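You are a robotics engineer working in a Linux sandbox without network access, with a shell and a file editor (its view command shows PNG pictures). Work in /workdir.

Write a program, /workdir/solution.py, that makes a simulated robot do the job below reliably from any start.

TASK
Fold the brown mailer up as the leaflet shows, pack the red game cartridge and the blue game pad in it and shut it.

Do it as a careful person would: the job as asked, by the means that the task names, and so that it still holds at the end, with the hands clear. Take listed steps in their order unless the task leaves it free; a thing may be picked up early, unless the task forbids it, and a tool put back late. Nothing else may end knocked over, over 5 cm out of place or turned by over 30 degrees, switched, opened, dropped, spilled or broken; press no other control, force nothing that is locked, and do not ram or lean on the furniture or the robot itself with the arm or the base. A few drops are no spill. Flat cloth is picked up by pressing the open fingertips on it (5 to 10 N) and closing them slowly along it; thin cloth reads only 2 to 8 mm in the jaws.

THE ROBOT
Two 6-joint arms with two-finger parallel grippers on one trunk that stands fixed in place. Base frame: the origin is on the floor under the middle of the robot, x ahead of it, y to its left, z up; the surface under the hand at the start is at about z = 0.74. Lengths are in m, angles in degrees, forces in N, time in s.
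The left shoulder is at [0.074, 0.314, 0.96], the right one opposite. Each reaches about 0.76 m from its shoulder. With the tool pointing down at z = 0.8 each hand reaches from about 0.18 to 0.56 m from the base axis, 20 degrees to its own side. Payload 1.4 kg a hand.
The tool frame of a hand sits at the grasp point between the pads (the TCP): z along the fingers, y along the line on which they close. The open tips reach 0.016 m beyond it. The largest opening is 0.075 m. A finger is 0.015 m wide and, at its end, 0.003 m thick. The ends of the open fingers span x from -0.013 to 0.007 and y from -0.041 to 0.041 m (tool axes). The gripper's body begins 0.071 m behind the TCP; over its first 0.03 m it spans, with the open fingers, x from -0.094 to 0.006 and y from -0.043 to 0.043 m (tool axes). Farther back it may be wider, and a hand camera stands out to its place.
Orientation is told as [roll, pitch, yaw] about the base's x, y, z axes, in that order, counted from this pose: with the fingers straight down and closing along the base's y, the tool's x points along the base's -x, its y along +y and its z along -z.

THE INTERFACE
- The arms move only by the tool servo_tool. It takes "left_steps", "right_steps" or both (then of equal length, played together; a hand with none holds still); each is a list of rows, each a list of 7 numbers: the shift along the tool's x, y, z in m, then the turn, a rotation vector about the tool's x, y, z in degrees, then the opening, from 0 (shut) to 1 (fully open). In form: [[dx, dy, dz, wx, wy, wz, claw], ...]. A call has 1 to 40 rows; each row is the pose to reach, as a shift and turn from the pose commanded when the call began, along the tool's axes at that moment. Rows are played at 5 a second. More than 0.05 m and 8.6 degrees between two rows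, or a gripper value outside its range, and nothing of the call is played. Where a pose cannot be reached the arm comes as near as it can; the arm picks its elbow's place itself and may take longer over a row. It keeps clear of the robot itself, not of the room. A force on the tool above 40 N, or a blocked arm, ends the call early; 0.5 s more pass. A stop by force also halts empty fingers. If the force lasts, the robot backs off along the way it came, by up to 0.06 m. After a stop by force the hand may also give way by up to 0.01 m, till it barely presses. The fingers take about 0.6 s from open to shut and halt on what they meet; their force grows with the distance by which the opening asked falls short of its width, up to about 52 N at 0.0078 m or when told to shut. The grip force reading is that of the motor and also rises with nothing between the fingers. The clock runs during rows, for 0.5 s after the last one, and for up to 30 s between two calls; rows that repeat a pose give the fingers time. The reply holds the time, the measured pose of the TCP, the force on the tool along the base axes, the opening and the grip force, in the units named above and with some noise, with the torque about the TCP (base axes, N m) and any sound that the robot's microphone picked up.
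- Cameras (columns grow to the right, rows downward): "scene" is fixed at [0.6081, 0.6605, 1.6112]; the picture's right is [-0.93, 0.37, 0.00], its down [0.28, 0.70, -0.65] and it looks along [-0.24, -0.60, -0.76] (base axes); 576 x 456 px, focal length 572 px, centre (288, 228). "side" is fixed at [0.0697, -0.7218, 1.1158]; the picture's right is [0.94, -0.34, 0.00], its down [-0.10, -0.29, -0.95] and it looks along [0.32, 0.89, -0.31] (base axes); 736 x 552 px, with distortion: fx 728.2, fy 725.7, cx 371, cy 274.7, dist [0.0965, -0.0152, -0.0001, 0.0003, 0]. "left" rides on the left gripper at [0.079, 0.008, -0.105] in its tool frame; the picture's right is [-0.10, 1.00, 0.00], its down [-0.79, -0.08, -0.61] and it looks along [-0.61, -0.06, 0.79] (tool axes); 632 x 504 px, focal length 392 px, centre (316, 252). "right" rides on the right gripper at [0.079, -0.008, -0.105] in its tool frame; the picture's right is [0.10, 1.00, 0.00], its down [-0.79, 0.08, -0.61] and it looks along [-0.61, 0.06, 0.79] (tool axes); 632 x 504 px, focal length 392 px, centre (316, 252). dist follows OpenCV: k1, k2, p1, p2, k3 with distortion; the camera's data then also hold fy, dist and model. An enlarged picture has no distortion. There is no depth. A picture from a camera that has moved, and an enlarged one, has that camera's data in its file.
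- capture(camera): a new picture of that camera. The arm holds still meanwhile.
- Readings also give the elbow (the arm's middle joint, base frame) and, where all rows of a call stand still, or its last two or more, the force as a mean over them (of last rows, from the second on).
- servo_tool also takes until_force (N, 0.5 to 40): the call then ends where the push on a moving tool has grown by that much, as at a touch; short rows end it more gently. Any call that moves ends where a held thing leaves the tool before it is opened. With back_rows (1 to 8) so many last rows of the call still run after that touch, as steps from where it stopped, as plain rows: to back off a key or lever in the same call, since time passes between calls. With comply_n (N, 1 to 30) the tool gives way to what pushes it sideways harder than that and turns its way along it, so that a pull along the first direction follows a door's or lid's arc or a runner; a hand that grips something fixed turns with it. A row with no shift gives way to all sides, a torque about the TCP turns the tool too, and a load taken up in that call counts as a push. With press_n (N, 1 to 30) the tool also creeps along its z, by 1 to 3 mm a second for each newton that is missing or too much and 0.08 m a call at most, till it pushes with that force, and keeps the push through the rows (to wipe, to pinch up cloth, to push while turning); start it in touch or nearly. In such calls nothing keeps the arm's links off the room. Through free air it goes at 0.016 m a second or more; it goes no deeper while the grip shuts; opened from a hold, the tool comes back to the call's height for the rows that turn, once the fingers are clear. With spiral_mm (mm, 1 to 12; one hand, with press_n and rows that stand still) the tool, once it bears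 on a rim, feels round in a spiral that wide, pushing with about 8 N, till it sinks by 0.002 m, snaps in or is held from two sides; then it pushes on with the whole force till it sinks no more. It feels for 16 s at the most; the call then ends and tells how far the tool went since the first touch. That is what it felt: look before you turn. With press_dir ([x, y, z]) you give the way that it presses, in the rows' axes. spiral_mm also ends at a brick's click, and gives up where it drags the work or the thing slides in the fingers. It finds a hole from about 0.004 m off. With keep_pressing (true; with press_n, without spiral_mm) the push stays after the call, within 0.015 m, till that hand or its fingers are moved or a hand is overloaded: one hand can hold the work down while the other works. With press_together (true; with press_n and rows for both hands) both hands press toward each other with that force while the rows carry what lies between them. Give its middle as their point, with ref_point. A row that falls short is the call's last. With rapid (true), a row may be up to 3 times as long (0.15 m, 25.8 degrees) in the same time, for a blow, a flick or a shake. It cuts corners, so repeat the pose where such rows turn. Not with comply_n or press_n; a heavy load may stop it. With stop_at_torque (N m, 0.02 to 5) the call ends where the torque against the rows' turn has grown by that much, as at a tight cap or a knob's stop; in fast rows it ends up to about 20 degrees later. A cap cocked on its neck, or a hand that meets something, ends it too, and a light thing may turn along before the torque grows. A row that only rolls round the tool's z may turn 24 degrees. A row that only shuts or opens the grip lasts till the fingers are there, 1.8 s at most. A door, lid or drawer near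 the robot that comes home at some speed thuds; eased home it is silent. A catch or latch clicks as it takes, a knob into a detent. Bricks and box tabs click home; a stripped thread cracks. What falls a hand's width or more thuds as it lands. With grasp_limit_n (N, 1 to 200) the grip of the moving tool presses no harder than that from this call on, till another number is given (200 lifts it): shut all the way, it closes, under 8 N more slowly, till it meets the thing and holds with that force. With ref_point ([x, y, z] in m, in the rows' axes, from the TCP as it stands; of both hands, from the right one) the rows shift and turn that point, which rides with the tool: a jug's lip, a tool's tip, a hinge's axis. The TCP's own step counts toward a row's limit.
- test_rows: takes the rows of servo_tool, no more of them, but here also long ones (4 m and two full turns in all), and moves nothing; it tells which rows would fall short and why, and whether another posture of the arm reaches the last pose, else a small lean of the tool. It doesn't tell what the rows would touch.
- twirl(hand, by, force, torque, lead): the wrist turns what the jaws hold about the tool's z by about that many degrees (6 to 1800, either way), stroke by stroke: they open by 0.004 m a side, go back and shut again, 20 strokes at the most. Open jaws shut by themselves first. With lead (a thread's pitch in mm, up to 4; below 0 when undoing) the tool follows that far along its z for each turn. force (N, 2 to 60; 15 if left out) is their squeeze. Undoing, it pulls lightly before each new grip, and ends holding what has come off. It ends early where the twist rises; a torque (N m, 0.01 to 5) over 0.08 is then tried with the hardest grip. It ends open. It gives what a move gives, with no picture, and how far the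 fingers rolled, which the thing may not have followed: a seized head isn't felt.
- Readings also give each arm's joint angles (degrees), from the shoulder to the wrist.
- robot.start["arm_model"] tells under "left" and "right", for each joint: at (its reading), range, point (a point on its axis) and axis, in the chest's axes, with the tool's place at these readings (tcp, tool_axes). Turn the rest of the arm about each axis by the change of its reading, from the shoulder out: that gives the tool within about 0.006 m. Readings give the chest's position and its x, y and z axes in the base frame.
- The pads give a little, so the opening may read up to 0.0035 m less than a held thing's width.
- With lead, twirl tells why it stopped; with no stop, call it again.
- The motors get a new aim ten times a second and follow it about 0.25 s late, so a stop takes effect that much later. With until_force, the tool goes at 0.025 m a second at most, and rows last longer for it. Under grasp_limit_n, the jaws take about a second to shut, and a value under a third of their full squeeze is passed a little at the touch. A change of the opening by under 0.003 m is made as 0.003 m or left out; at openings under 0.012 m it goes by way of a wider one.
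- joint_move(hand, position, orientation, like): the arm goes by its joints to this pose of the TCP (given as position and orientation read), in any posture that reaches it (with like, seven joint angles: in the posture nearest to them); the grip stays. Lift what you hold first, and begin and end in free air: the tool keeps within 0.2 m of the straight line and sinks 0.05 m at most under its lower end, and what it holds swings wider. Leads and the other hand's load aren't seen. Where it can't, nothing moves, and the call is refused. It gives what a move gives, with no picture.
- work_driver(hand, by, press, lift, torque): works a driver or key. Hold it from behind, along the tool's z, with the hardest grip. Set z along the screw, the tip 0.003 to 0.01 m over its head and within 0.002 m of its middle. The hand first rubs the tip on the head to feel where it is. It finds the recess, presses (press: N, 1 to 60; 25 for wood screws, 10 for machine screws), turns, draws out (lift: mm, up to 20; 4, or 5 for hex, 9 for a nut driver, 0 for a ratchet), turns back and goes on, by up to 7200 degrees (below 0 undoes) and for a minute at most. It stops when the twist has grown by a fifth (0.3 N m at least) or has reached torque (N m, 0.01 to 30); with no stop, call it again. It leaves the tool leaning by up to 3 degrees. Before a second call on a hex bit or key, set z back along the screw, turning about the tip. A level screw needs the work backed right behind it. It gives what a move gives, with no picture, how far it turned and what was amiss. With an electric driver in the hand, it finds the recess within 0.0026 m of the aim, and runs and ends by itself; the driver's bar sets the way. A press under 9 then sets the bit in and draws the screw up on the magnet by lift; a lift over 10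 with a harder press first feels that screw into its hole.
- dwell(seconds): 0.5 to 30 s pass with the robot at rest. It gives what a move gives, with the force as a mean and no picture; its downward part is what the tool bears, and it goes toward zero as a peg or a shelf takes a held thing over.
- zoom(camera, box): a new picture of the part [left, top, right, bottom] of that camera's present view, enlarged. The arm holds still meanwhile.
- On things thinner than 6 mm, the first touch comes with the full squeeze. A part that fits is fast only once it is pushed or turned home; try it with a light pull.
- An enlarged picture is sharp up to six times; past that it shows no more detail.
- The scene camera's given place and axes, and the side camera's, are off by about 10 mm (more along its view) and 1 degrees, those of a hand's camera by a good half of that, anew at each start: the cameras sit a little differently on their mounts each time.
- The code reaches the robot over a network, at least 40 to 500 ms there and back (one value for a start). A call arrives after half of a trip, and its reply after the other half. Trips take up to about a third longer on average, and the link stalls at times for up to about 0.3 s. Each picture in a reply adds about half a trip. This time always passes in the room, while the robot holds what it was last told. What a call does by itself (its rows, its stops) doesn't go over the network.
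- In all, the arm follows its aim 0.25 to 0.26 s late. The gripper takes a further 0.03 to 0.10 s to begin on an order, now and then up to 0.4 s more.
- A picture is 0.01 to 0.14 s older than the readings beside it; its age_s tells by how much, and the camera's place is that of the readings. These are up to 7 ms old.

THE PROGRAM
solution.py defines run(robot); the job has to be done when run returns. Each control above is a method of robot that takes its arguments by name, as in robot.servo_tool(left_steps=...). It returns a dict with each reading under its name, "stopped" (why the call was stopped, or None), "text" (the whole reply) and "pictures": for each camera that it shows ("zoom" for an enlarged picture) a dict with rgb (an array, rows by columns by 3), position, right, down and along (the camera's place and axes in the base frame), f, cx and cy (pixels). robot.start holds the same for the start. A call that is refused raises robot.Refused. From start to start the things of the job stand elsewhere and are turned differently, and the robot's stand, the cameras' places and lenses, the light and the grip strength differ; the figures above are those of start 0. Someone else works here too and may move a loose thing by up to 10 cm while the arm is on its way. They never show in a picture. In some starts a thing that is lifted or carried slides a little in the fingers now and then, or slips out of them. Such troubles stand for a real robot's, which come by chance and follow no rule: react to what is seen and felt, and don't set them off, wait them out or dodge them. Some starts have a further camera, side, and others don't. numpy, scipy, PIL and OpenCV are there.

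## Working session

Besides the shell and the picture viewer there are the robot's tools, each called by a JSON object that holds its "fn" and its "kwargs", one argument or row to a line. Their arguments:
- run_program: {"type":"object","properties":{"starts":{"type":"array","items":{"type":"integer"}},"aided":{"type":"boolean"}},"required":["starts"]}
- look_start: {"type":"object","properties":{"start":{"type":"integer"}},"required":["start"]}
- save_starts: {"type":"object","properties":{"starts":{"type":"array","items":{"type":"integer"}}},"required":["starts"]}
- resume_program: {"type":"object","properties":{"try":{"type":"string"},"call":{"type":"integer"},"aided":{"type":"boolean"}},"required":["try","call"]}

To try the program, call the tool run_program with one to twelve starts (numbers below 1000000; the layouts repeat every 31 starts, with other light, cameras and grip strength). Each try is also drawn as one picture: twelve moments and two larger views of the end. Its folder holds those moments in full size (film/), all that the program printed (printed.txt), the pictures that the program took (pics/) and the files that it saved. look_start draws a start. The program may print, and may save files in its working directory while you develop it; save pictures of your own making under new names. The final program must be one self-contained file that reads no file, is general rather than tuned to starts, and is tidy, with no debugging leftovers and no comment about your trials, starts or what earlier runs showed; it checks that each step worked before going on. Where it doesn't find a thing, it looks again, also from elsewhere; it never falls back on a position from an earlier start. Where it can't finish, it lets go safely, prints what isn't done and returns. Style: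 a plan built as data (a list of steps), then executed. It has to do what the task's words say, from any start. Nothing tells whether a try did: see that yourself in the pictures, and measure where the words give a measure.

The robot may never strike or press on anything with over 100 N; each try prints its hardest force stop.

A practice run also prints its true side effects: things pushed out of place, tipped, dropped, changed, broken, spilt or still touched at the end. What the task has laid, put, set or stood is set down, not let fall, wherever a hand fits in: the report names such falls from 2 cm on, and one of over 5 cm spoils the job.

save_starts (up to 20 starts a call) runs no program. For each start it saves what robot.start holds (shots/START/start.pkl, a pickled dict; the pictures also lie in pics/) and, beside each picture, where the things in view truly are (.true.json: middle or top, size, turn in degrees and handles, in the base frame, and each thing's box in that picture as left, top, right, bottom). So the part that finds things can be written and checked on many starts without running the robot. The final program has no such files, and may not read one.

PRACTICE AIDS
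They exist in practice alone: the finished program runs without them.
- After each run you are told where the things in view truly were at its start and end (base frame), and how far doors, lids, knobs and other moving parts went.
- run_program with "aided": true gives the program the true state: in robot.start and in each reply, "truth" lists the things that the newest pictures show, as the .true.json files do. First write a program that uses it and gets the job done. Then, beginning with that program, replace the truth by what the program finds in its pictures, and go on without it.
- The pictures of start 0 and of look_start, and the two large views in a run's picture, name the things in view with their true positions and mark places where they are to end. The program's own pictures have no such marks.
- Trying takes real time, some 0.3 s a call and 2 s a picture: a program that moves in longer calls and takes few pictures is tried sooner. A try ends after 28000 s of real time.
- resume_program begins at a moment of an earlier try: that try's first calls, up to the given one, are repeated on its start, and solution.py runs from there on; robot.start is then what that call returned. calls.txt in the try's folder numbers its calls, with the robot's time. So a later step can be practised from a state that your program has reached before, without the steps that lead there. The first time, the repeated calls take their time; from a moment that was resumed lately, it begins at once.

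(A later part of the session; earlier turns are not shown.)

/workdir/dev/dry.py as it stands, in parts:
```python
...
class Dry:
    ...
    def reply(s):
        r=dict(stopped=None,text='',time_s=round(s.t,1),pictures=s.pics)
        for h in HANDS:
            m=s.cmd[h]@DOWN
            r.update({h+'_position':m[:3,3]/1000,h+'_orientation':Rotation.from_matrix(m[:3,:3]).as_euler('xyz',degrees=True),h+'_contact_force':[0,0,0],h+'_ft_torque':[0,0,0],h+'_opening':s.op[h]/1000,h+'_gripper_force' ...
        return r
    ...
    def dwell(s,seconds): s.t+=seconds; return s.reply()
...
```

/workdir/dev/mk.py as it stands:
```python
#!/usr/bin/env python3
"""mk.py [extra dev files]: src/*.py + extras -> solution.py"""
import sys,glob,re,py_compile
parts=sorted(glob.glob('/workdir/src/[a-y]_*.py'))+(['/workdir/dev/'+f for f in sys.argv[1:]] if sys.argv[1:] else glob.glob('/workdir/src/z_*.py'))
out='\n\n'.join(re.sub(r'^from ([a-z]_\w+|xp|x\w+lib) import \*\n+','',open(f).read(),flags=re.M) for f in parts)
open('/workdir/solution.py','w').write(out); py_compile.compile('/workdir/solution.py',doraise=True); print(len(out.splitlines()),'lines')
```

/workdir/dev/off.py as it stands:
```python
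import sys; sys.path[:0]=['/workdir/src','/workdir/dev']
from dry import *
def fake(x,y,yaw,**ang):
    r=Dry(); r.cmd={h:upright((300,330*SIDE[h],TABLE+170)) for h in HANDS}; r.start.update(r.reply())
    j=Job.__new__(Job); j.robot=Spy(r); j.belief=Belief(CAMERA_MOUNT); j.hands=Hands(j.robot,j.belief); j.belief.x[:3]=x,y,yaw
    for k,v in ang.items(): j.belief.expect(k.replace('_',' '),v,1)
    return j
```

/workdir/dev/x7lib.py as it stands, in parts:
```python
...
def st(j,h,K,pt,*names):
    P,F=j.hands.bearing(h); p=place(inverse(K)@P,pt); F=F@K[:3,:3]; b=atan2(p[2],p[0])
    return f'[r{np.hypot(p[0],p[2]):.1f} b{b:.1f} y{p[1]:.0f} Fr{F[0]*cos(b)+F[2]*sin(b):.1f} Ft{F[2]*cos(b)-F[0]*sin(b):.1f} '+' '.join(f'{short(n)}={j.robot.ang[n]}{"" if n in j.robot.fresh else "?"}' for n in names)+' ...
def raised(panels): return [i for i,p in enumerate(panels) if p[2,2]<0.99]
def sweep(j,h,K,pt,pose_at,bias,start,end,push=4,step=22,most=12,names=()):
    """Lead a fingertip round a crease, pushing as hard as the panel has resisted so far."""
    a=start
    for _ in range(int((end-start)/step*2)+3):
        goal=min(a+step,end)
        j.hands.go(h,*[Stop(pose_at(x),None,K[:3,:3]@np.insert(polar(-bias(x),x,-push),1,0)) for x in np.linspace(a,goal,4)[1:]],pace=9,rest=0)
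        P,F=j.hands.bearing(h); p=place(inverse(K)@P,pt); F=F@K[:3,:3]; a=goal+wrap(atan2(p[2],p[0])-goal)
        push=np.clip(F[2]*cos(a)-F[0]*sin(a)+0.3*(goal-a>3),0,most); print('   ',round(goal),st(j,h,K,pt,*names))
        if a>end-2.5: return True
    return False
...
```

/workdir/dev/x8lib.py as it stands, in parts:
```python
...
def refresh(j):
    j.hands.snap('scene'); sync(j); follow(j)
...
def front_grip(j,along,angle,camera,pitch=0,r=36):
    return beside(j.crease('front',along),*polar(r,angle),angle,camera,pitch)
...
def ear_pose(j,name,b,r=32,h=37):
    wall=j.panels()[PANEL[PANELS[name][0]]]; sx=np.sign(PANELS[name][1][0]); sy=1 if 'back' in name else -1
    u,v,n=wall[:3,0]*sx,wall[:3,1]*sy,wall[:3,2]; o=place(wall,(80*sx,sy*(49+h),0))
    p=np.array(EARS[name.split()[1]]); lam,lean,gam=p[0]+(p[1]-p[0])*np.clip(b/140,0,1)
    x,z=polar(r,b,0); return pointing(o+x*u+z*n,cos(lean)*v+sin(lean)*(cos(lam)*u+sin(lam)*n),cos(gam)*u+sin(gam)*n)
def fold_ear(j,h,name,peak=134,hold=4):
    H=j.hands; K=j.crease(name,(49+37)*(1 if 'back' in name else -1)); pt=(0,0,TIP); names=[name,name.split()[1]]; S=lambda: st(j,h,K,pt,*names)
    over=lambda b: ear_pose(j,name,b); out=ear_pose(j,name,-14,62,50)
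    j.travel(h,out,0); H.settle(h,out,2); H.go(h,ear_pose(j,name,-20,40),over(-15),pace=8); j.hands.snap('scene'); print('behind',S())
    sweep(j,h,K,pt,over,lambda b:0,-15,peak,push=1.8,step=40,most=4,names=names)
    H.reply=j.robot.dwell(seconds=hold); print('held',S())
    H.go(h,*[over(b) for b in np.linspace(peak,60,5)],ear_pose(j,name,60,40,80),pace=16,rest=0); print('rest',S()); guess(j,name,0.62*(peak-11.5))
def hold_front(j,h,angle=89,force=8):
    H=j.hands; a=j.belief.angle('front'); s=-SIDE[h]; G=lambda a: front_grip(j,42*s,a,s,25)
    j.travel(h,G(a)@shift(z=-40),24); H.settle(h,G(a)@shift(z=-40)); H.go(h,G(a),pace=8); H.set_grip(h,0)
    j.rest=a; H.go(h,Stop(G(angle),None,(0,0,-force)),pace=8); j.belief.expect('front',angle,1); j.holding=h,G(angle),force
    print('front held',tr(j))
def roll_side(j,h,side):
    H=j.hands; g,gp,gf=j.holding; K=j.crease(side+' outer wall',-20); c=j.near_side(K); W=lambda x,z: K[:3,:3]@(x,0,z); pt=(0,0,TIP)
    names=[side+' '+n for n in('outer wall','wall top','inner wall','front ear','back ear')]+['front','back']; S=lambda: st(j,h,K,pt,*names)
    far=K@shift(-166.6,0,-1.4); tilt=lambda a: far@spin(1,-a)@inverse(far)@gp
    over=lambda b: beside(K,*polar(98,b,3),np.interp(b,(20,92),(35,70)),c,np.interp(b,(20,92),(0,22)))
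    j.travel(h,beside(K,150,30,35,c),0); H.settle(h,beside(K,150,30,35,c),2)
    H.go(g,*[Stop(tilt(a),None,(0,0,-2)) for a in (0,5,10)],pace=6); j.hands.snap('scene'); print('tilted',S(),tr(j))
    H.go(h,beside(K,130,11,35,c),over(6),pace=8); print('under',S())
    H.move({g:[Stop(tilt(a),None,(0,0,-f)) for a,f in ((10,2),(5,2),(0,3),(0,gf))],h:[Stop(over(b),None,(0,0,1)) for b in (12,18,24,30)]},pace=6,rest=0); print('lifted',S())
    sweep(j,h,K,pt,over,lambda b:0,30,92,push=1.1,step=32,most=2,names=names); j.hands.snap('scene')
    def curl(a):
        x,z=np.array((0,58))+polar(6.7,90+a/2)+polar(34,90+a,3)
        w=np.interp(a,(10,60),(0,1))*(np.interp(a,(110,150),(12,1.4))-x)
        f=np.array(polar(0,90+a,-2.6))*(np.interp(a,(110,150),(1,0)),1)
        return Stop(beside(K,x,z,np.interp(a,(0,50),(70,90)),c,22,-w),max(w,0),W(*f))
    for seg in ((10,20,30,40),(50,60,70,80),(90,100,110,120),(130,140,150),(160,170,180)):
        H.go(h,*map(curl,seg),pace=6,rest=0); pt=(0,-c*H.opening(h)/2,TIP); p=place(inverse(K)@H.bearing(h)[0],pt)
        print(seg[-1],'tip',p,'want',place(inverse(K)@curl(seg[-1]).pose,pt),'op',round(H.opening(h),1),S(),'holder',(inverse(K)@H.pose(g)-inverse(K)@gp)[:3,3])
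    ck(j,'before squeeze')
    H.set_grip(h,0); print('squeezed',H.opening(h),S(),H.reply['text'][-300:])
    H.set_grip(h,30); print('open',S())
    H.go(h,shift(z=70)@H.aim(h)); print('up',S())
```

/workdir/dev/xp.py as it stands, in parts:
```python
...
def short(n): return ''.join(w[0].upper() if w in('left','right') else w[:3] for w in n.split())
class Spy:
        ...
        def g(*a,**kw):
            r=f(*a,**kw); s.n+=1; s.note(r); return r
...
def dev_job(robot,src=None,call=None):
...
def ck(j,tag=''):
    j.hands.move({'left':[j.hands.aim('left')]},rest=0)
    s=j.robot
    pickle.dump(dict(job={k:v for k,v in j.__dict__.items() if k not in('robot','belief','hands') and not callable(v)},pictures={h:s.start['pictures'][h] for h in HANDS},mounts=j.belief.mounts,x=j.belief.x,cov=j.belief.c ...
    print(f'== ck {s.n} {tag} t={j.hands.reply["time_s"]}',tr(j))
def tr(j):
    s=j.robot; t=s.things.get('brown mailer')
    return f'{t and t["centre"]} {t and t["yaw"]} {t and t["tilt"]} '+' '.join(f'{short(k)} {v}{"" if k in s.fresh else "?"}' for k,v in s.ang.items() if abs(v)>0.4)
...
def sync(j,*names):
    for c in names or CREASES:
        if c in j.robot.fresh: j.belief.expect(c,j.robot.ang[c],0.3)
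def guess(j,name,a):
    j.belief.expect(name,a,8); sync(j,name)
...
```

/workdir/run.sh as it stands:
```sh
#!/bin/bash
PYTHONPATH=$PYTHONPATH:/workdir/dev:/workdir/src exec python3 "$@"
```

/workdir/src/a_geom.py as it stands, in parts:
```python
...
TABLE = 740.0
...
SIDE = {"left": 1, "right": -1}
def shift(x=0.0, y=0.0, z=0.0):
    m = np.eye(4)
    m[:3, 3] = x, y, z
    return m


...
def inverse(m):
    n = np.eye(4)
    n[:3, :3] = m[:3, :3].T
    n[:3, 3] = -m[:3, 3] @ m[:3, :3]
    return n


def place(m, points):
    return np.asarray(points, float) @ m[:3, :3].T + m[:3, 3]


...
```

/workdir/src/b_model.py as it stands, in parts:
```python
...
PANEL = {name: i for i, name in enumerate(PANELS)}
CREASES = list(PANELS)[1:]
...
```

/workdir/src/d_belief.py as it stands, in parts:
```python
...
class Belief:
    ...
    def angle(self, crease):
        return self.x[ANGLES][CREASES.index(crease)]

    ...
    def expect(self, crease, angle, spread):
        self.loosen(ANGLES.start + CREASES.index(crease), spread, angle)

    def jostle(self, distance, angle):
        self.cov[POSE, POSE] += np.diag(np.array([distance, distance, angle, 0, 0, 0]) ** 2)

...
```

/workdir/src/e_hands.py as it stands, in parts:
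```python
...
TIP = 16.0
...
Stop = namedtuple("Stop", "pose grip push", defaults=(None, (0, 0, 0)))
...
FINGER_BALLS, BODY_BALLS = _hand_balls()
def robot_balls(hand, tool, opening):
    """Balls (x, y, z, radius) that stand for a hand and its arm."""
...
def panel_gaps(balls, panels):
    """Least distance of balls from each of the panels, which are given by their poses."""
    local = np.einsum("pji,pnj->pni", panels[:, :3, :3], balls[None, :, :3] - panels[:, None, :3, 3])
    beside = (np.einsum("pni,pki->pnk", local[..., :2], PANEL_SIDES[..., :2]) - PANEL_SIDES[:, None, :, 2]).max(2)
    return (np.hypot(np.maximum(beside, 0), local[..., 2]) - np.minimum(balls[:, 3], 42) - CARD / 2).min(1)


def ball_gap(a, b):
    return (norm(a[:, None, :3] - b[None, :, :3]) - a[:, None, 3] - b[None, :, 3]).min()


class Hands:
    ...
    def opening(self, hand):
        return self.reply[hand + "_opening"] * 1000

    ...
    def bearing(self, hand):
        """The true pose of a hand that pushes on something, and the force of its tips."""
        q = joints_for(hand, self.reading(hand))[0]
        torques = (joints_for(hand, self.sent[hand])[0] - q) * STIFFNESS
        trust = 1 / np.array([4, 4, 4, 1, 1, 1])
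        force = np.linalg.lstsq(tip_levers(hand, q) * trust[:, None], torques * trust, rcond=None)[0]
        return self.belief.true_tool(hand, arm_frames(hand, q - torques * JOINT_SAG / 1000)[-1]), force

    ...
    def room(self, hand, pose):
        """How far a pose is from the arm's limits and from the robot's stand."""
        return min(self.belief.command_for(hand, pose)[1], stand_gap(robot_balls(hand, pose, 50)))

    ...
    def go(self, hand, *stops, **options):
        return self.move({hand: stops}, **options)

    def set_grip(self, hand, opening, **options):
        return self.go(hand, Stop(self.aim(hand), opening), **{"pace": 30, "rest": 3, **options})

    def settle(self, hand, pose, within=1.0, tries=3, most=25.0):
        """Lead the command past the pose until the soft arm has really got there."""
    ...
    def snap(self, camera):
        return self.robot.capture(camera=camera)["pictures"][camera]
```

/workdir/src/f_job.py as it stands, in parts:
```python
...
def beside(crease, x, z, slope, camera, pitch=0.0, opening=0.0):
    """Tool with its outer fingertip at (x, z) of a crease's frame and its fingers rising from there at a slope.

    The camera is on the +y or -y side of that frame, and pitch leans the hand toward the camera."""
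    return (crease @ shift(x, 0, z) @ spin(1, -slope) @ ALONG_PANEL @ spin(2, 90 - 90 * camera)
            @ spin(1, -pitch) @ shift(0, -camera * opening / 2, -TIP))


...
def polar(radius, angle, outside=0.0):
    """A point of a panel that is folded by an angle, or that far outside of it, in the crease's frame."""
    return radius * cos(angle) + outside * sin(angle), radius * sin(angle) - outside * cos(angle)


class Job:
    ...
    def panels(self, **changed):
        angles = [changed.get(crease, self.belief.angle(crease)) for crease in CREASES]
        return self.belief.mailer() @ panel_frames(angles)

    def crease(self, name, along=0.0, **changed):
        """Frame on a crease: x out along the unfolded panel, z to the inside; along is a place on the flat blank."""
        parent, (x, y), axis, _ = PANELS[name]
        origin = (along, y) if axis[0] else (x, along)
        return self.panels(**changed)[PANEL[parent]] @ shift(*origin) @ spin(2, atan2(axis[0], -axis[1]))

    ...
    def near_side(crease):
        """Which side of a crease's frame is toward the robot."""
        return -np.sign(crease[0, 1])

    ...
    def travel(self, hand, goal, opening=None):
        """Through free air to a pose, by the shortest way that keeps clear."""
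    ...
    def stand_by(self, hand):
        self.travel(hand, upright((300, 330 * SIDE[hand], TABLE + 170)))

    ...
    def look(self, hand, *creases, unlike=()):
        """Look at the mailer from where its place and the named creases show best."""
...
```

{"fn": "resume_program", "kwargs": {
  "try": "037_start3",
  "call": 197,
  "aided": true
}}

```text
start 3: the program ran to its end; ended at 496 s after 12 calls; force stops 0; side effects: post box front is still touched; picture: runs/038_start3/film.png
truly, at the start (base frame, m): brown mailer middle [0.354, 0.161, 0.741], turned 25.0 degrees; red game cartridge middle [0.491, 0.365, 0.748], turned 108.0 degrees; brown mailer inside top [0.352, 0.164, 0.743], turned 25.0 degrees; blue game pad middle [0.388, -0.234, 0.748], turned -28.0 degrees; brown mailer left front ear middle [0.294, 0.049, 0.741], turned to -0.0 degrees (shut 90.0, open 0.0); brown mailer left inner wall middle [0.194, 0.086, 0.741], turned to -0.0 degrees (shut 90.0, open 0.0); brown mailer left wall top middle [0.223, 0.1, 0.741], turned to -0.0 degrees (shut 90.0, open 0.0); brown mailer left outer wall middle [0.252, 0.113, 0.741], turned to -0.0 degrees (shut 90.0, open 0.0); brown mailer front wall middle [0.387, 0.09, 0.741], turned to 0.0 degrees (shut 90.0, open 0.0); brown mailer back wall middle [0.321, 0.231, 0.741], turned to -0.0 degrees (shut 90.0, open 0.0); brown mailer lid middle [0.289, 0.301, 0.741], turned to -0.0 degrees (shut 90.0, open 0.0); brown mailer left lid wing middle [0.205, 0.262, 0.741], turned to 0.0 degrees (shut 90.0, open 0.0); brown mailer left back ear middle [0.23, 0.187, 0.741], turned to 0.0 degrees (shut 90.0, open 0.0); brown mailer right lid wing middle [0.374, 0.34, 0.741],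 turned to 0.0 degrees (shut 90.0, open 0.0); brown mailer right back ear middle [0.414, 0.273, 0.741], turned to 0.0 degrees (shut 90.0, open 0.0); brown mailer tuck flap middle [0.259, 0.367, 0.741], turned to -0.0 degrees (shut 90.0, open 0.0)
truly, at the end (base frame, m): brown mailer middle [0.387, 0.025, 0.742], turned -91.0 degrees; red game cartridge middle [0.491, 0.365, 0.748], turned 108.0 degrees; brown mailer inside top [0.391, 0.025, 0.743], turned -91.0 degrees; blue game pad middle [0.387, -0.201, 0.748], turned -29.0 degrees; brown mailer front wall middle [0.338, 0.026, 0.77], turned to 89.6 degrees (shut 90.0, open 0.0); brown mailer left front ear middle [0.34, 0.127, 0.769], turned to 0.1 degrees (shut 90.0, open 0.0); brown mailer right lid wing middle [0.528, -0.071, 0.79], turned to 10.8 degrees (shut 90.0, open 0.0); brown mailer left outer wall middle [0.389, 0.137, 0.742], turned to 0.8 degrees (shut 90.0, open 0.0); brown mailer right back ear middle [0.45, -0.057, 0.773], turned to 89.0 degrees (shut 90.0, open 0.0); brown mailer left wall top middle [0.39, 0.17, 0.742], turned to 1.2 degrees (shut 90.0, open 0.0); brown mailer right inner wall middle [0.385, -0.052, 0.772], turned to 93.3 degrees (shut 90.0, open 0.0); brown mailer left back ear middle [0.463, 0.124, 0.754], turned to 0.4 degrees (shut 90.0, open 0.0); brown mailer back wall middle [0.462, 0.023, 0.754], turned to 26.1 degrees (shut 90.0, open 0.0); brown mailer right wall top middle [0.385, -0.055, 0.8], turned to 85.9 degrees (shut 90.0, open 0.0); brown mailer left inner wall middle [0.391, 0.201, 0.744], turned to 0.1 degrees (shut 90.0, open 0.0); brown mailer right outer wall middle [0.385, -0.059, 0.771], turned to 89.5 degrees (shut 90.0, open 0.0)
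truly, parts that move: brown mailer left front ear turns from 90 (shut) to 0 (open) degrees: -0 at the start, -0 to 0.1 on the way, 0.1 at the end; brown mailer left inner wall turns from 90 (shut) to 0 (open) degrees: -0 at the start, -0 to 0.2 on the way, 0.1 at the end; brown mailer left wall top turns from 90 (shut) to 0 (open) degrees: -0 at the start, -0 to 1.3 on the way, 1.2 at the end; brown mailer left outer wall turns from 90 (shut) to 0 (open) degrees: -0 at the start, -0 to 0.9 on the way, 0.8 at the end; brown mailer front wall turns from 90 (shut) to 0 (open) degrees: 0 at the start, 0 to 91.3 on the way, 89.6 at the end; brown mailer back wall turns from 90 (shut) to 0 (open) degrees: -0 at the start, -0 to 40.8 on the way, 26.1 at the end; brown mailer lid turns from 90 (shut) to 0 (open) degrees: -0 at the start, -0 to 5.9 on the way, 0.1 at the end; brown mailer left lid wing turns from 90 (shut) to 0 (open) degrees: 0 at the start, 0 to 0 on the way, 0 at the end
[(25, 18), (40, 17), (60, 17), (80, 16), (100, 14)]
   TEXT 200 ['taken']
[r94.2 b23.8 y-7 Fr1.9 Ft0.2 bac=39.6 lid=0.3 Rwin=0.1 Rwaltop=85.9 Rinnwal=93.3 Routwal=89.5?]
    43 [r97.4 b41.6 y-5 Fr1.9 Ft0.1 bac=40.7 lid=2.2 Rwin=8.3 Rwaltop=85.9 Rinnwal=93.3 Routwal=89.5?]
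    57 [r96.5 b53.8 y-6 Fr1.6 Ft1.0 bac=40.8 lid=5.9 Rwin=23.6 Rwaltop=85.9 Rinnwal=93.3? Routwal=89.5]
    69 [r97.2 b72.9 y-4 Fr1.5 Ft-1.7 bac=40.7 lid=0.1 Rwin=14.2 Rwaltop=85.9 Rinnwal=93.3 Routwal=89.5]
    88 [r103.5 b92.3 y-4 Fr0.2 Ft-2.4 bac=40.7 lid=0.1? Rwin=14.2 Rwaltop=85.9 Rinnwal=93.3 Routwal=89.5]
    100 [r105.9 b105.1 y-4 Fr-0.4 Ft-2.3 bac=40.7 lid=0.1? Rwin=14.2 Rwaltop=85.9 Rinnwal=93.3 Routwal=89.5]
   TEXT 206 ['taken']
   TEXT 207 ['taken']
[0.387, 0.025, 0.741] -91.0 0 Lwaltop 1.2 Loutwal 0.8 fro 89.6 bac 26.1 Rwin 10.8 Rbacear 89.0 fla 31.6? Routwal 89.5? Rwaltop 85.9 Rinnwal 93.3 Rfroear 89.4
== ck 209  t=495.8 [0.387, 0.025, 0.742] -91.0 0 Lwaltop 1.2 Loutwal 0.8 fro 89.6 bac 26.1 Rwin 10.8 Rbacear 89.0 fla 31.6? Routwal 89.5? Rwaltop 85.9 Rinnwal 93.3 Rfroear 89.4
```

```bash
cd /workdir
grep -lE "fro[= ]1[345][0-9]" runs/*/printed.txt; grep -hE "fro[= ]1[3456][0-9]|^rest|^held" runs/02[0-9]*/printed.txt | cut -c1-220 | head -50
```

```text
runs/026_start3/printed.txt
rest [15.9 77.3 r78.9 b78.3 F-0.2,1.0 fro=43.8] [0.368, 0.015, 0.741] 6.0 0 fro 43.8 Lwin 0.5 Lbacear 0.5
rest [39.9 52.9 r66.3 b53.0 F0.0,0.0 fla=35.6] [0.357, 0.006, 0.742] 1.0 0 fro 43.6 Lwin 0.5 Lbacear 0.5 fla 35.6
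rest [r76.0 b78.5 y-2 Fr1.2 Ft-0.1 fro=1.0] [0.364, 0.022, 0.741] 0.0 0 fro 1.0 Lwin 0.5? Lbacear 0.5
    143 [r39.4 b137.2 y-0 Fr-1.4 Ft8.1 fro=136.0]
    159 [r40.1 b143.6 y0 Fr-2.7 Ft16.2 fro=143.2]
    162 [r40.6 b147.7 y0 Fr-3.2 Ft19.0 fro=147.9]
    162 [r41.1 b149.7 y1 Fr-2.7 Ft18.2 fro=150.5]
    162 [r40.6 b154.7 y-0 Fr-1.9 Ft16.0 fro=156.2]
    162 [r40.5 b157.4 y0 Fr-1.5 Ft14.9 fro=159.0]
    162 [r40.5 b157.6 y0 Fr-1.5 Ft14.7 fro=159.3]
    162 [r40.4 b158.0 y0 Fr-1.4 Ft14.5 fro=159.7]
    162 [r40.5 b157.8 y0 Fr-1.4 Ft14.7 fro=159.6]
    162 [r40.3 b158.0 y0 Fr-1.4 Ft14.6 fro=159.7]
    162 [r40.3 b158.2 y0 Fr-1.4 Ft14.5 fro=159.8]
rest [r76.7 b78.7 y-2 Fr1.0 Ft-0.1 fro=95.5] [0.368, 0.015, 0.741] 6.0 0 Lfroear -42.0 fro 95.5 Lwin 0.5 Lbacear 0.5 Rfroear -42.0
rest [r68.4 b56.9 y2 Fr0.6 Ft0.5 fla=50.4] [0.368, 0.015, 0.742] 6.0 0 Lfroear -42.0? fro 95.4 Lwin 0.5 Lbacear 0.5 fla 50.4 Rfroear -42.0?
held [r27.7 b130.5 y-3 Fr0.3 Ft10.3 fro=126.9]
rest [r76.0 b72.7 y-2 Fr0.7 Ft0.1 fro=74.8] [0.368, 0.015, 0.741] 6.0 0 fro 74.8 Lwin 0.5 Lbacear 0.5
rest [r64.1 b40.3 y1 Fr0.6 Ft1.0 fla=31.5] [0.368, 0.015, 0.742] 6.0 0 fro 74.7 Lwin 0.5 Lbacear 0.5 fla 31.5
held [r146.9 b98.5 y4 Fr-16.0 Ft20.8 bac=61.4 lid=52.4 fla=31.9 Rbacear=0.2 Lbacear=0.5]
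rest [r255.4 b48.2 y-2 Fr-31.3 Ft1.6 bac=31.6 lid=28.3 fla=31.7 Rbacear=0.2 Lbacear=0.5]
held [r174.2 b136.0 y2 Fr0.4 Ft1.4 bac=0.4 lid=0.7 fla=31.5 Rbacear=0.2 Lbacear=0.5]
rest [r225.8 b56.2 y2 Fr1.3 Ft-0.0 bac=-0.4 lid=-0.5 fla=31.0 Rbacear=0.2 Lbacear=0.4]
```

```bash
cd /workdir; cat > /tmp/t.py <<'EOF'
from opt import *
for x in (389,350):
  j=fake(x,25,-91,front=75,flap=31)
  for p in (22,30,38):
    o=[]
    for a,s,op in ((44,50,30),(44,56,30),(44,62,30),(60,60,3),(90,90,3),(115,115,3),(131,131,3)):
        j.belief.expect('back',a,1)
        G=beside(j.crease('back',-104),*polar(35,a),s,-1,-p)
        b=robot_balls('left',G,op); P=j.panels(); g=panel_gaps(b,P); g[PANEL['left back ear']]=99;  g[PANEL['back']]=99
        o.append((a,s,round(j.hands.room('left',G)),round((b[:,2]-b[:,3]).min()-TABLE),round(g.min()),short((['base']+CREASES)[g.argmin()])))
    print(x,p,o)
EOF
./run.sh /tmp/t.py
```

```text
389 22 [(44, 50, -24, 13, -8, 'fla'), (44, 56, -16, 15, -5, 'fla'), (44, 62, 2, 16, 2, 'Lwin'), (60, 60, 0, 28, 1, 'fla'), (90, 90, 19, 35, 1, 'fla'), (115, 115, 18, 30, 1, 'fla'), (131, 131, 19, 24, 1, 'fla')]
389 30 [(44, 50, -23, 9, 12, 'fla'), (44, 56, -6, 12, 13, 'Lwin'), (44, 62, 7, 15, 10, 'Lwin'), (60, 60, 5, 27, 14, 'Lwin'), (90, 90, 22, 34, 14, 'Lwin'), (115, 115, 21, 29, 14, 'Lwin'), (131, 131, 22, 19, 14, 'Lwin')]
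389 38 [(44, 50, -14, -3, 23, 'Lwin'), (44, 56, 0, -1, 20, 'Lwin'), (44, 62, 11, 2, 18, 'Lwin'), (60, 60, 10, 14, 20, 'Lwin'), (90, 90, 25, 24, 20, 'Lwin'), (115, 115, 24, 16, 15, 'Linnwal'), (131, 131, 25, 8, 7, 'Linnwal')]
350 22 [(44, 50, -7, 13, -8, 'fla'), (44, 56, 4, 15, -5, 'fla'), (44, 62, 14, 16, 2, 'Lwin'), (60, 60, 12, 28, 1, 'fla'), (90, 90, 18, 35, 1, 'fla'), (115, 115, 17, 30, 1, 'fla'), (131, 131, 17, 24, 1, 'fla')]
350 30 [(44, 50, -2, 9, 12, 'fla'), (44, 56, 8, 12, 13, 'Lwin'), (44, 62, 18, 15, 10, 'Lwin'), (60, 60, 16, 27, 14, 'Lwin'), (90, 90, 21, 34, 14, 'Lwin'), (115, 115, 20, 29, 14, 'Lwin'), (131, 131, 19, 19, 14, 'Lwin')]
350 38 [(44, 50, 3, -3, 23, 'Lwin'), (44, 56, 12, -1, 20, 'Lwin'), (44, 62, 22, 2, 18, 'Lwin'), (60, 60, 20, 14, 20, 'Lwin'), (90, 90, 24, 24, 20, 'Lwin'), (115, 115, 24, 16, 15, 'Linnwal'), (131, 131, 22, 8, 7, 'Linnwal')]
```

```bash
cd /workdir; cat > /tmp/t.py <<'EOF'
from opt import *
from x8lib import *
j=fake(389,25,-91,front=89,flap=31)
for X,p in ((42,25),(60,25),(60,35)):
  ob=robot_balls('left',front_grip(j,-X,89,-1,p),3)
  for a in (45,75,90):
    j.belief.expect('back',a,1); o=[]
    for b in (-15,20,60,90,115,134):
        G=ear_pose(j,'right back ear',b); B=robot_balls('right',G,0); g=panel_gaps(B,j.panels()); g[PANEL['right back ear']]=99
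        g=panel_gaps(B[8:len(FINGER_BALLS)].tolist()+B[len(FINGER_BALLS)+8:].tolist() and np.vstack([B[6:len(FINGER_BALLS)],B[len(FINGER_BALLS)+6:]]),j.panels(**{'right back ear':b+8}))
        o.append((b,round(j.hands.room('right',G)),round(ball_gap(B,ob)),round(g.min()),short((['base']+CREASES)[g.argmin()])))
    print(X,p,a,o)
EOF
./run.sh /tmp/t.py
```

```text
42 25 45 [(-15, 40, 158, 10, 'Rbacear'), (20, 46, 140, 9, 'Rbacear'), (60, 55, 96, 13, 'Rbacear'), (90, 44, 61, 16, 'Rbacear'), (115, 36, 34, 15, 'Rbacear'), (134, 30, 20, 13, 'Rbacear')]
42 25 75 [(-15, 46, 143, 10, 'Rbacear'), (20, 52, 127, 9, 'Rbacear'), (60, 45, 84, 13, 'Rbacear'), (90, 43, 48, 16, 'Rbacear'), (115, 35, 14, 15, 'Rbacear'), (134, 28, -9, 13, 'Rbacear')]
42 25 90 [(-15, 50, 141, 10, 'Rbacear'), (20, 41, 128, 9, 'Rbacear'), (60, 31, 99, 13, 'Rbacear'), (90, 29, 68, 16, 'Rbacear'), (115, 31, 43, 10, 'Rfroear'), (134, 31, 25, 4, 'Rfroear')]
60 25 45 [(-15, 40, 175, 10, 'Rbacear'), (20, 46, 157, 9, 'Rbacear'), (60, 55, 113, 13, 'Rbacear'), (90, 44, 77, 16, 'Rbacear'), (115, 36, 48, 15, 'Rbacear'), (134, 30, 30, 13, 'Rbacear')]
60 25 75 [(-15, 46, 161, 10, 'Rbacear'), (20, 52, 145, 9, 'Rbacear'), (60, 45, 102, 13, 'Rbacear'), (90, 43, 64, 16, 'Rbacear'), (115, 35, 31, 15, 'Rbacear'), (134, 28, 6, 13, 'Rbacear')]
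60 25 90 [(-15, 50, 158, 10, 'Rbacear'), (20, 41, 146, 9, 'Rbacear'), (60, 31, 114, 13, 'Rbacear'), (90, 29, 82, 16, 'Rbacear'), (115, 31, 53, 10, 'Rfroear'), (134, 31, 32, 4, 'Rfroear')]
60 35 45 [(-15, 40, 191, 10, 'Rbacear'), (20, 46, 172, 9, 'Rbacear'), (60, 55, 130, 13, 'Rbacear'), (90, 44, 94, 16, 'Rbacear'), (115, 36, 63, 15, 'Rbacear'), (134, 30, 43, 13, 'Rbacear')]
60 35 75 [(-15, 46, 179, 10, 'Rbacear'), (20, 52, 162, 9, 'Rbacear'), (60, 45, 118, 13, 'Rbacear'), (90, 43, 80, 16, 'Rbacear'), (115, 35, 46, 15, 'Rbacear'), (134, 28, 20, 13, 'Rbacear')]
60 35 90 [(-15, 50, 175, 10, 'Rbacear'), (20, 41, 163, 9, 'Rbacear'), (60, 31, 131, 13, 'Rbacear'), (90, 29, 98, 16, 'Rbacear'), (115, 31, 68, 10, 'Rfroear'), (134, 31, 45, 4, 'Rfroear')]
```

```bash
cd /workdir; python3 - <<'EOF'
s=open('dev/x8lib.py').read()
s=s.replace("G=lambda a: front_grip(j,42*s,a,s,25)","G=lambda a: front_grip(j,58*s,a,s,30)")
a=s.index("    ck(j,'before squeeze')")
s=s[:a]+'''    ck(j,'before squeeze')
def lock(j,h,side):
    H=j.hands; K=j.crease(side+' outer wall',-20); c=j.near_side(K)
    def S(tag):
        P,F=H.bearing(h); op=H.opening(h); a=j.robot.ang
        print(tag,'op',round(op,1),'in',place(inverse(K)@P,(0,-c*op/2,TIP)),'F',F@K[:3,:3],'g',H.reply[h+'_gripper_force'],[a[n] for n in (side+' outer wall',side+' wall top',side+' inner wall','back','front')])
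    T=lambda z,op,x=1.4,push=(0,0,0): Stop(beside(K,x-op,z,90,c,22,-op),op,push)
    H.set_grip(h,26); H.go(h,T(16,26)); H.settle(h,T(16,26).pose); S('settled')
    for op in (20,16.5,13):
        H.go(h,T(14,op),pace=2); S(f'op{op}')
    H.set_grip(h,0,grasp_limit_n=4,rest=6); S('light'); H.go(h,T(10,0,-3.3,(0,0,-6)),pace=4,rest=3); S('dragged'); ck(j,'squeezed')
def press_top(j,h,side):
    H=j.hands; K=j.crease(side+' outer wall',-20); c=j.near_side(K)
    def S(tag):
        P,F=H.bearing(h); op=H.opening(h); a=j.robot.ang
        print(tag,'op',round(op,1),'in',place(inverse(K)@P,(0,-c*op/2,TIP)),'F',F@K[:3,:3],'g',H.reply[h+'_gripper_force'],[a[n] for n in (side+' outer wall',side+' wall top',side+' inner wall','back','front')])
    T=lambda z,op,x=1.4,push=(0,0,0): Stop(beside(K,x-op,z,90,c,22,-op),op,push)
    H.go(h,T(16,0,-3.3)); H.go(h,T(16,13),T(16,20,6),pace=2,grasp_limit_n=200); S('open')
    H.go(h,T(75,20,6)); S('up')
    H.set_grip(h,0); Q=lambda z,f=0:Stop(beside(K,-4.5,z,90,c,22),0,(0,0,-f))
    H.go(h,Q(66)); H.settle(h,Q(66).pose); S('over')
    for f in (5,10,15,22):
        H.go(h,Q(61,f),rest=4); S(f'press{f}')
    H.go(h,Q(61),Q(80)); S('off'); ck(j,'pressed')
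def bend_back(j,h,peak=130,hold=6):
    H=j.hands; s=SIDE[h]; a=j.belief.angle('back'); K=j.crease('back',-104*s); names=['back','lid',h+' back ear']; S=lambda: st(j,h,K,(0,0,TIP),*names)+tr(j)[:32]
    G=lambda b,out=0: beside(K@shift(y=s*out),*polar(35,b),max(b,66),-s,-32)
    j.travel(h,G(a+8,42),32); H.settle(h,G(a+8,42)); H.go(h,G(a+8),pace=8); H.settle(h,G(a+8)); j.hands.snap('scene'); print('around',S())
    H.go(h,Stop(G(66),0),pace=5,rest=3); print('pinched',H.opening(h),S())
    for b0,b1 in ((66,100),(100,peak)):
        H.go(h,*[Stop(G(b),None,(0,0,-3)) for b in np.linspace(b0,b1,5)],pace=10); print('bent',S())
    H.reply=j.robot.dwell(seconds=hold); print('held',S())
    H.go(h,*[G(b) for b in np.linspace(peak,76,6)],pace=12); H.set_grip(h,32); H.go(h,G(76,45)); print('rest',S()); guess(j,'back',75)
def release(j):
    g,gp,_=j.holding; j.hands.go(g,gp); j.hands.set_grip(g,40); j.hands.go(g,gp@shift(z=-50)); j.holding=None
'''
s=s.replace("    sweep(j,h,K,pt,over,lambda b:0,-15,peak,push=1.8,step=40,most=4,names=names)","    sweep(j,h,K,pt,over,lambda b:0,-15,peak,push=1.8,step=40,most=4,names=names,extra=2)")
open('dev/x8lib.py','w').write(s)
s=open('dev/x7lib.py').read()
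s=s.replace("most=12,names=()):","most=12,names=(),extra=None):").replace("range(int((end-start)/step*2)+3)","range(int((end-start)/step*2)+3 if extra is None else int((end-start)/step)+1+extra)")
open('dev/x7lib.py','w').write(s)
EOF
cat > dev/x8.py <<'EOF'
from x8lib import *
def run(robot):
    j=dev_job(robot,'033_start3',101); refresh(j)
    j.stand_by('right'); bend_back(j,'left'); j.stand_by('left'); j.belief.jostle(5,3); j.look('left'); sync(j); ck(j,'bent')
    hold_front(j,'left'); ck(j,'held')
    j.belief.expect('back',88,1); fold_ear(j,'right','right back ear',130); sync(j,'back')
    fold_ear(j,'right','right front ear',130); ck(j,'ears')
    roll_side(j,'right','right'); lock(j,'right','right'); press_top(j,'right','right')
EOF
./run.sh dev/dry.py x8 033_start3 101 | tail -5 | cut -c1-200; dev/mk.py xp.py x7lib.py x8lib.py x8.py
```

```text
press10 op 0.0 in [ 14.5 -25.3  33.9] F [-0. -0.  0.] g 0 [0.5, 0.0, -0.0, 49.7, 73.4]
press15 op 0.0 in [ 24.5 -38.5  22. ] F [-0. -0. -0.] g 0 [0.5, 0.0, -0.0, 49.7, 73.4]
press22 op 0.0 in [ 39.  -57.5   7.1] F [-0. -0.  0.] g 0 [0.5, 0.0, -0.0, 49.7, 73.4]
off op 0.0 in [-4.5  0.1 80. ] F [-0. -0.  0.] g 0 [0.5, 0.0, -0.0, 49.7, 73.4]
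== ck 173 pressed t=148.8 [0.386, 0.024, 0.741] -91.0 0 fro 73.4? bac 49.7? lid 0.8? Lwin 0.5? Lbacear 0.5? fla 31.7? Routwal 0.5?
1117 lines
```

{"fn": "resume_program", "kwargs": {
  "try": "033_start3",
  "call": 101,
  "aided": true
}}

```text
start 3: the program ran to its end; ended at 459 s after 80 calls; force stops 0; side effects: post box front is still touched; picture: runs/039_start3/film.png
truly, at the start (base frame, m): brown mailer middle [0.354, 0.161, 0.741], turned 25.0 degrees; red game cartridge middle [0.491, 0.365, 0.748], turned 108.0 degrees; brown mailer inside top [0.352, 0.164, 0.743], turned 25.0 degrees; blue game pad middle [0.388, -0.234, 0.748], turned -28.0 degrees; brown mailer left front ear middle [0.294, 0.049, 0.741], turned to -0.0 degrees (shut 90.0, open 0.0); brown mailer left inner wall middle [0.194, 0.086, 0.741], turned to -0.0 degrees (shut 90.0, open 0.0); brown mailer left wall top middle [0.223, 0.1, 0.741], turned to -0.0 degrees (shut 90.0, open 0.0); brown mailer left outer wall middle [0.252, 0.113, 0.741], turned to -0.0 degrees (shut 90.0, open 0.0); brown mailer front wall middle [0.387, 0.09, 0.741], turned to 0.0 degrees (shut 90.0, open 0.0); brown mailer back wall middle [0.321, 0.231, 0.741], turned to -0.0 degrees (shut 90.0, open 0.0); brown mailer lid middle [0.289, 0.301, 0.741], turned to -0.0 degrees (shut 90.0, open 0.0); brown mailer left lid wing middle [0.205, 0.262, 0.741], turned to 0.0 degrees (shut 90.0, open 0.0); brown mailer left back ear middle [0.23, 0.187, 0.741], turned to 0.0 degrees (shut 90.0, open 0.0); brown mailer right lid wing middle [0.374, 0.34, 0.741], turned to 0.0 degrees (shut 90.0, open 0.0); brown mailer right back ear middle [0.414, 0.273, 0.741], turned to 0.0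 degrees (shut 90.0, open 0.0); brown mailer tuck flap middle [0.259, 0.367, 0.741], turned to -0.0 degrees (shut 90.0, open 0.0)
truly, at the end (base frame, m): brown mailer middle [0.387, 0.018, 0.741], turned -91.0 degrees; red game cartridge middle [0.491, 0.365, 0.748], turned 108.0 degrees; brown mailer inside top [0.391, 0.018, 0.743], turned -91.0 degrees; blue game pad middle [0.39, -0.215, 0.748], turned -32.0 degrees; brown mailer left front ear middle [0.339, 0.119, 0.769], turned to 0.1 degrees (shut 90.0, open 0.0); brown mailer right front ear middle [0.358, -0.064, 0.769], turned to 83.0 degrees (shut 90.0, open 0.0); brown mailer front wall middle [0.338, 0.018, 0.77], turned to 89.6 degrees (shut 90.0, open 0.0); brown mailer left outer wall middle [0.388, 0.13, 0.742], turned to 0.8 degrees (shut 90.0, open 0.0); brown mailer right outer wall middle [0.386, -0.095, 0.742], turned to 0.4 degrees (shut 90.0, open 0.0); brown mailer left wall top middle [0.389, 0.163, 0.742], turned to 1.2 degrees (shut 90.0, open 0.0); brown mailer right back ear middle [0.448, -0.084, 0.766], turned to -1.0 degrees (shut 90.0, open 0.0); brown mailer right wall top middle [0.386, -0.127, 0.744], turned to 28.5 degrees (shut 90.0, open 0.0); brown mailer left back ear middle [0.449, 0.118, 0.766], turned to -0.1 degrees (shut 90.0, open 0.0); brown mailer right lid wing middle [0.482, -0.076, 0.836], turned to 0.1 degrees (shut 90.0, open 0.0); brown mailer right inner wall middle [0.386, -0.154, 0.759], turned to -0.5 degrees (shut 90.0, open 0.0); brown mailer left inner wall middle [0.389, 0.194, 0.744], turned to 0.3 degrees (shut 90.0, open 0.0)
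truly, parts that move: brown mailer left front ear turns from 90 (shut) to 0 (open) degrees: -0 at the start, -0 to 0.2 on the way, 0.1 at the end; brown mailer left inner wall turns from 90 (shut) to 0 (open) degrees: -0 at the start, -0 to 0.3 on the way, 0.3 at the end; brown mailer left wall top turns from 90 (shut) to 0 (open) degrees: -0 at the start, -0 to 5.4 on the way, 1.2 at the end; brown mailer left outer wall turns from 90 (shut) to 0 (open) degrees: -0 at the start, -0 to 3 on the way, 0.8 at the end; brown mailer front wall turns from 90 (shut) to 0 (open) degrees: 0 at the start, 0 to 90 on the way, 89.6 at the end; brown mailer back wall turns from 90 (shut) to 0 (open) degrees: -0 at the start, -0 to 129.9 on the way, 63.8 at the end; brown mailer lid turns from 90 (shut) to 0 (open) degrees: -0 at the start, -0 to 12.2 on the way, 0.1 at the end; brown mailer left lid wing turns from 90 (shut) to 0 (open) degrees: 0 at the start, 0 to 0.5 on the way, 0.4 at the end
op 49.9 [r76.6 b119.3 y-5 Fr-0.6 Ft0.3 Routwal=0.4 Rwaltop=28.5 Rinnwal=-0.5 Rfroear=84.1 Rbacear=-1.0 fro=89.1 bac=63.8] holder [ 0.1 -2.2 -1.5]
120 tip [-25.4  -8.4  39.3] want [-36.7  -0.   46.9] op 46.0 [r46.7 b122.9 y-8 Fr-0.7 Ft0.2 Routwal=0.4 Rwaltop=28.5 Rinnwal=-0.5 Rfroear=84.1 Rbacear=-1.0 fro=89.1 bac=63.8] holder [ 0.1 -2.2 -1.5]
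150 tip [-23.   -3.1  30.4] want [-25.8   0.   31.8] op 27.0 [r38.1 b127.1 y-3 Fr-0.9 Ft1.1 Routwal=0.4 Rwaltop=28.5 Rinnwal=-0.5 Rfroear=85.2 Rbacear=-1.0 fro=89.1 bac=63.8] holder [ 0.1 -2.2 -1.5]
180 tip [-10.3  -0.7  24.1] want [-9.8  0.  24. ] op 11.2 [r26.2 b113.1 y-1 Fr-0.2 Ft0.3 Routwal=0.4 Rwaltop=28.5 Rinnwal=-0.5 Rfroear=90.8 Rbacear=-1.0 fro=89.1 bac=63.8] holder [ 0.1 -2.2 -1.5]
== ck 160 before squeeze t=417.8 [0.388, 0.017, 0.741] -91.0 0 Lwaltop 1.3 Loutwal 0.8 fro 89.1 bac 63.8 Rbacear -1.0 fla 31.4? Rwaltop 28.5 Rinnwal -0.5 Rfroear 90.7
settled op 26.0 in [-24.9   0.3  16. ] F [-0.2  0.2 -0.5] g 0.7 [0.4, 28.5, -0.5, 63.8, 89.1]
op20 op 20.0 in [-17.9  -0.9  13.2] F [-0.2  0.1  0.1] g 0.1 [0.4, 28.5, -0.5, 63.8, 89.1]
op16.5 op 16.1 in [-14.5  -1.2  12.3] F [-0.1 -0.1  0.7] g 0.1 [0.4, 28.5, -0.5, 63.8, 89.1]
op13 op 13.0 in [-11.1  -1.7  12.3] F [ 0.  -0.   0.7] g 0.0 [0.4, 28.5, -0.5, 63.8, 89.1]
light op 2.9 in [-2.4 -1.9 12.2] F [-0.5 -0.   0.3] g 6.4 [0.4, 28.5, -0.5, 63.8, 89.2]
dragged op 2.9 in [-3.7 -0.9 12.6] F [-0.4  0.6 -8. ] g 5.8 [0.4, 28.5, -0.5, 63.8, 89.4]
== ck 169 squeezed t=434.4 [0.388, 0.018, 0.741] -91.0 0 Lwaltop 1.3 Loutwal 0.8 fro 89.5 bac 63.8 Rbacear -1.0 fla 31.4? Rwaltop 28.5 Rinnwal -0.5 Rfroear 90.8
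open op 19.8 in [-12.9  -0.6  13.7] F [-0.  -0.3  1.1] g 0.0 [0.4, 28.5, -0.5, 63.8, 89.4]
up op 19.8 in [-12.4  -1.7  72.3] F [-0.  -0.2  1. ] g 0.0 [0.4, 28.5, -0.5, 63.8, 89.3]
over op 0.0 in [-4.4  0.1 65.7] F [-0.1  0.1 -0.8] g 40.9 [0.4, 28.5, -0.5, 63.8, 89.2]
press5 op 0.0 in [-1.7 -4.7 57.4] F [-0.1  0.4 -4.2] g 41.8 [0.4, 28.5, -0.5, 63.8, 89.3]
press10 op 0.0 in [-2.  -4.3 57.6] F [ 0.1  0.1 -9.2] g 41.6 [0.4, 28.5, -0.5, 63.8, 89.4]
press15 op 0.0 in [-2.6 -3.4 58.5] F [  0.1  -0.  -14.5] g 41.6 [0.4, 28.5, -0.5, 63.8, 89.6]
press22 op 0.0 in [-1.7 -3.  58.3] F [  0.3  -0.5 -21.5] g 41.5 [0.4, 28.5, -0.5, 63.8, 90.0]
off op 0.0 in [-2.6 -1.1 77.3] F [ 0.  -0.2  1.1] g 41.7 [0.4, 28.5, -0.5, 63.8, 89.7]
== ck 181 pressed t=458.5 [0.387, 0.018, 0.741] -91.0 0 Lwaltop 1.2 Loutwal 0.8 fro 89.6 bac 63.8? Rbacear -1.0 fla 31.4? Rwaltop 28.5 Rinnwal -0.5 Rfroear 83.0
```

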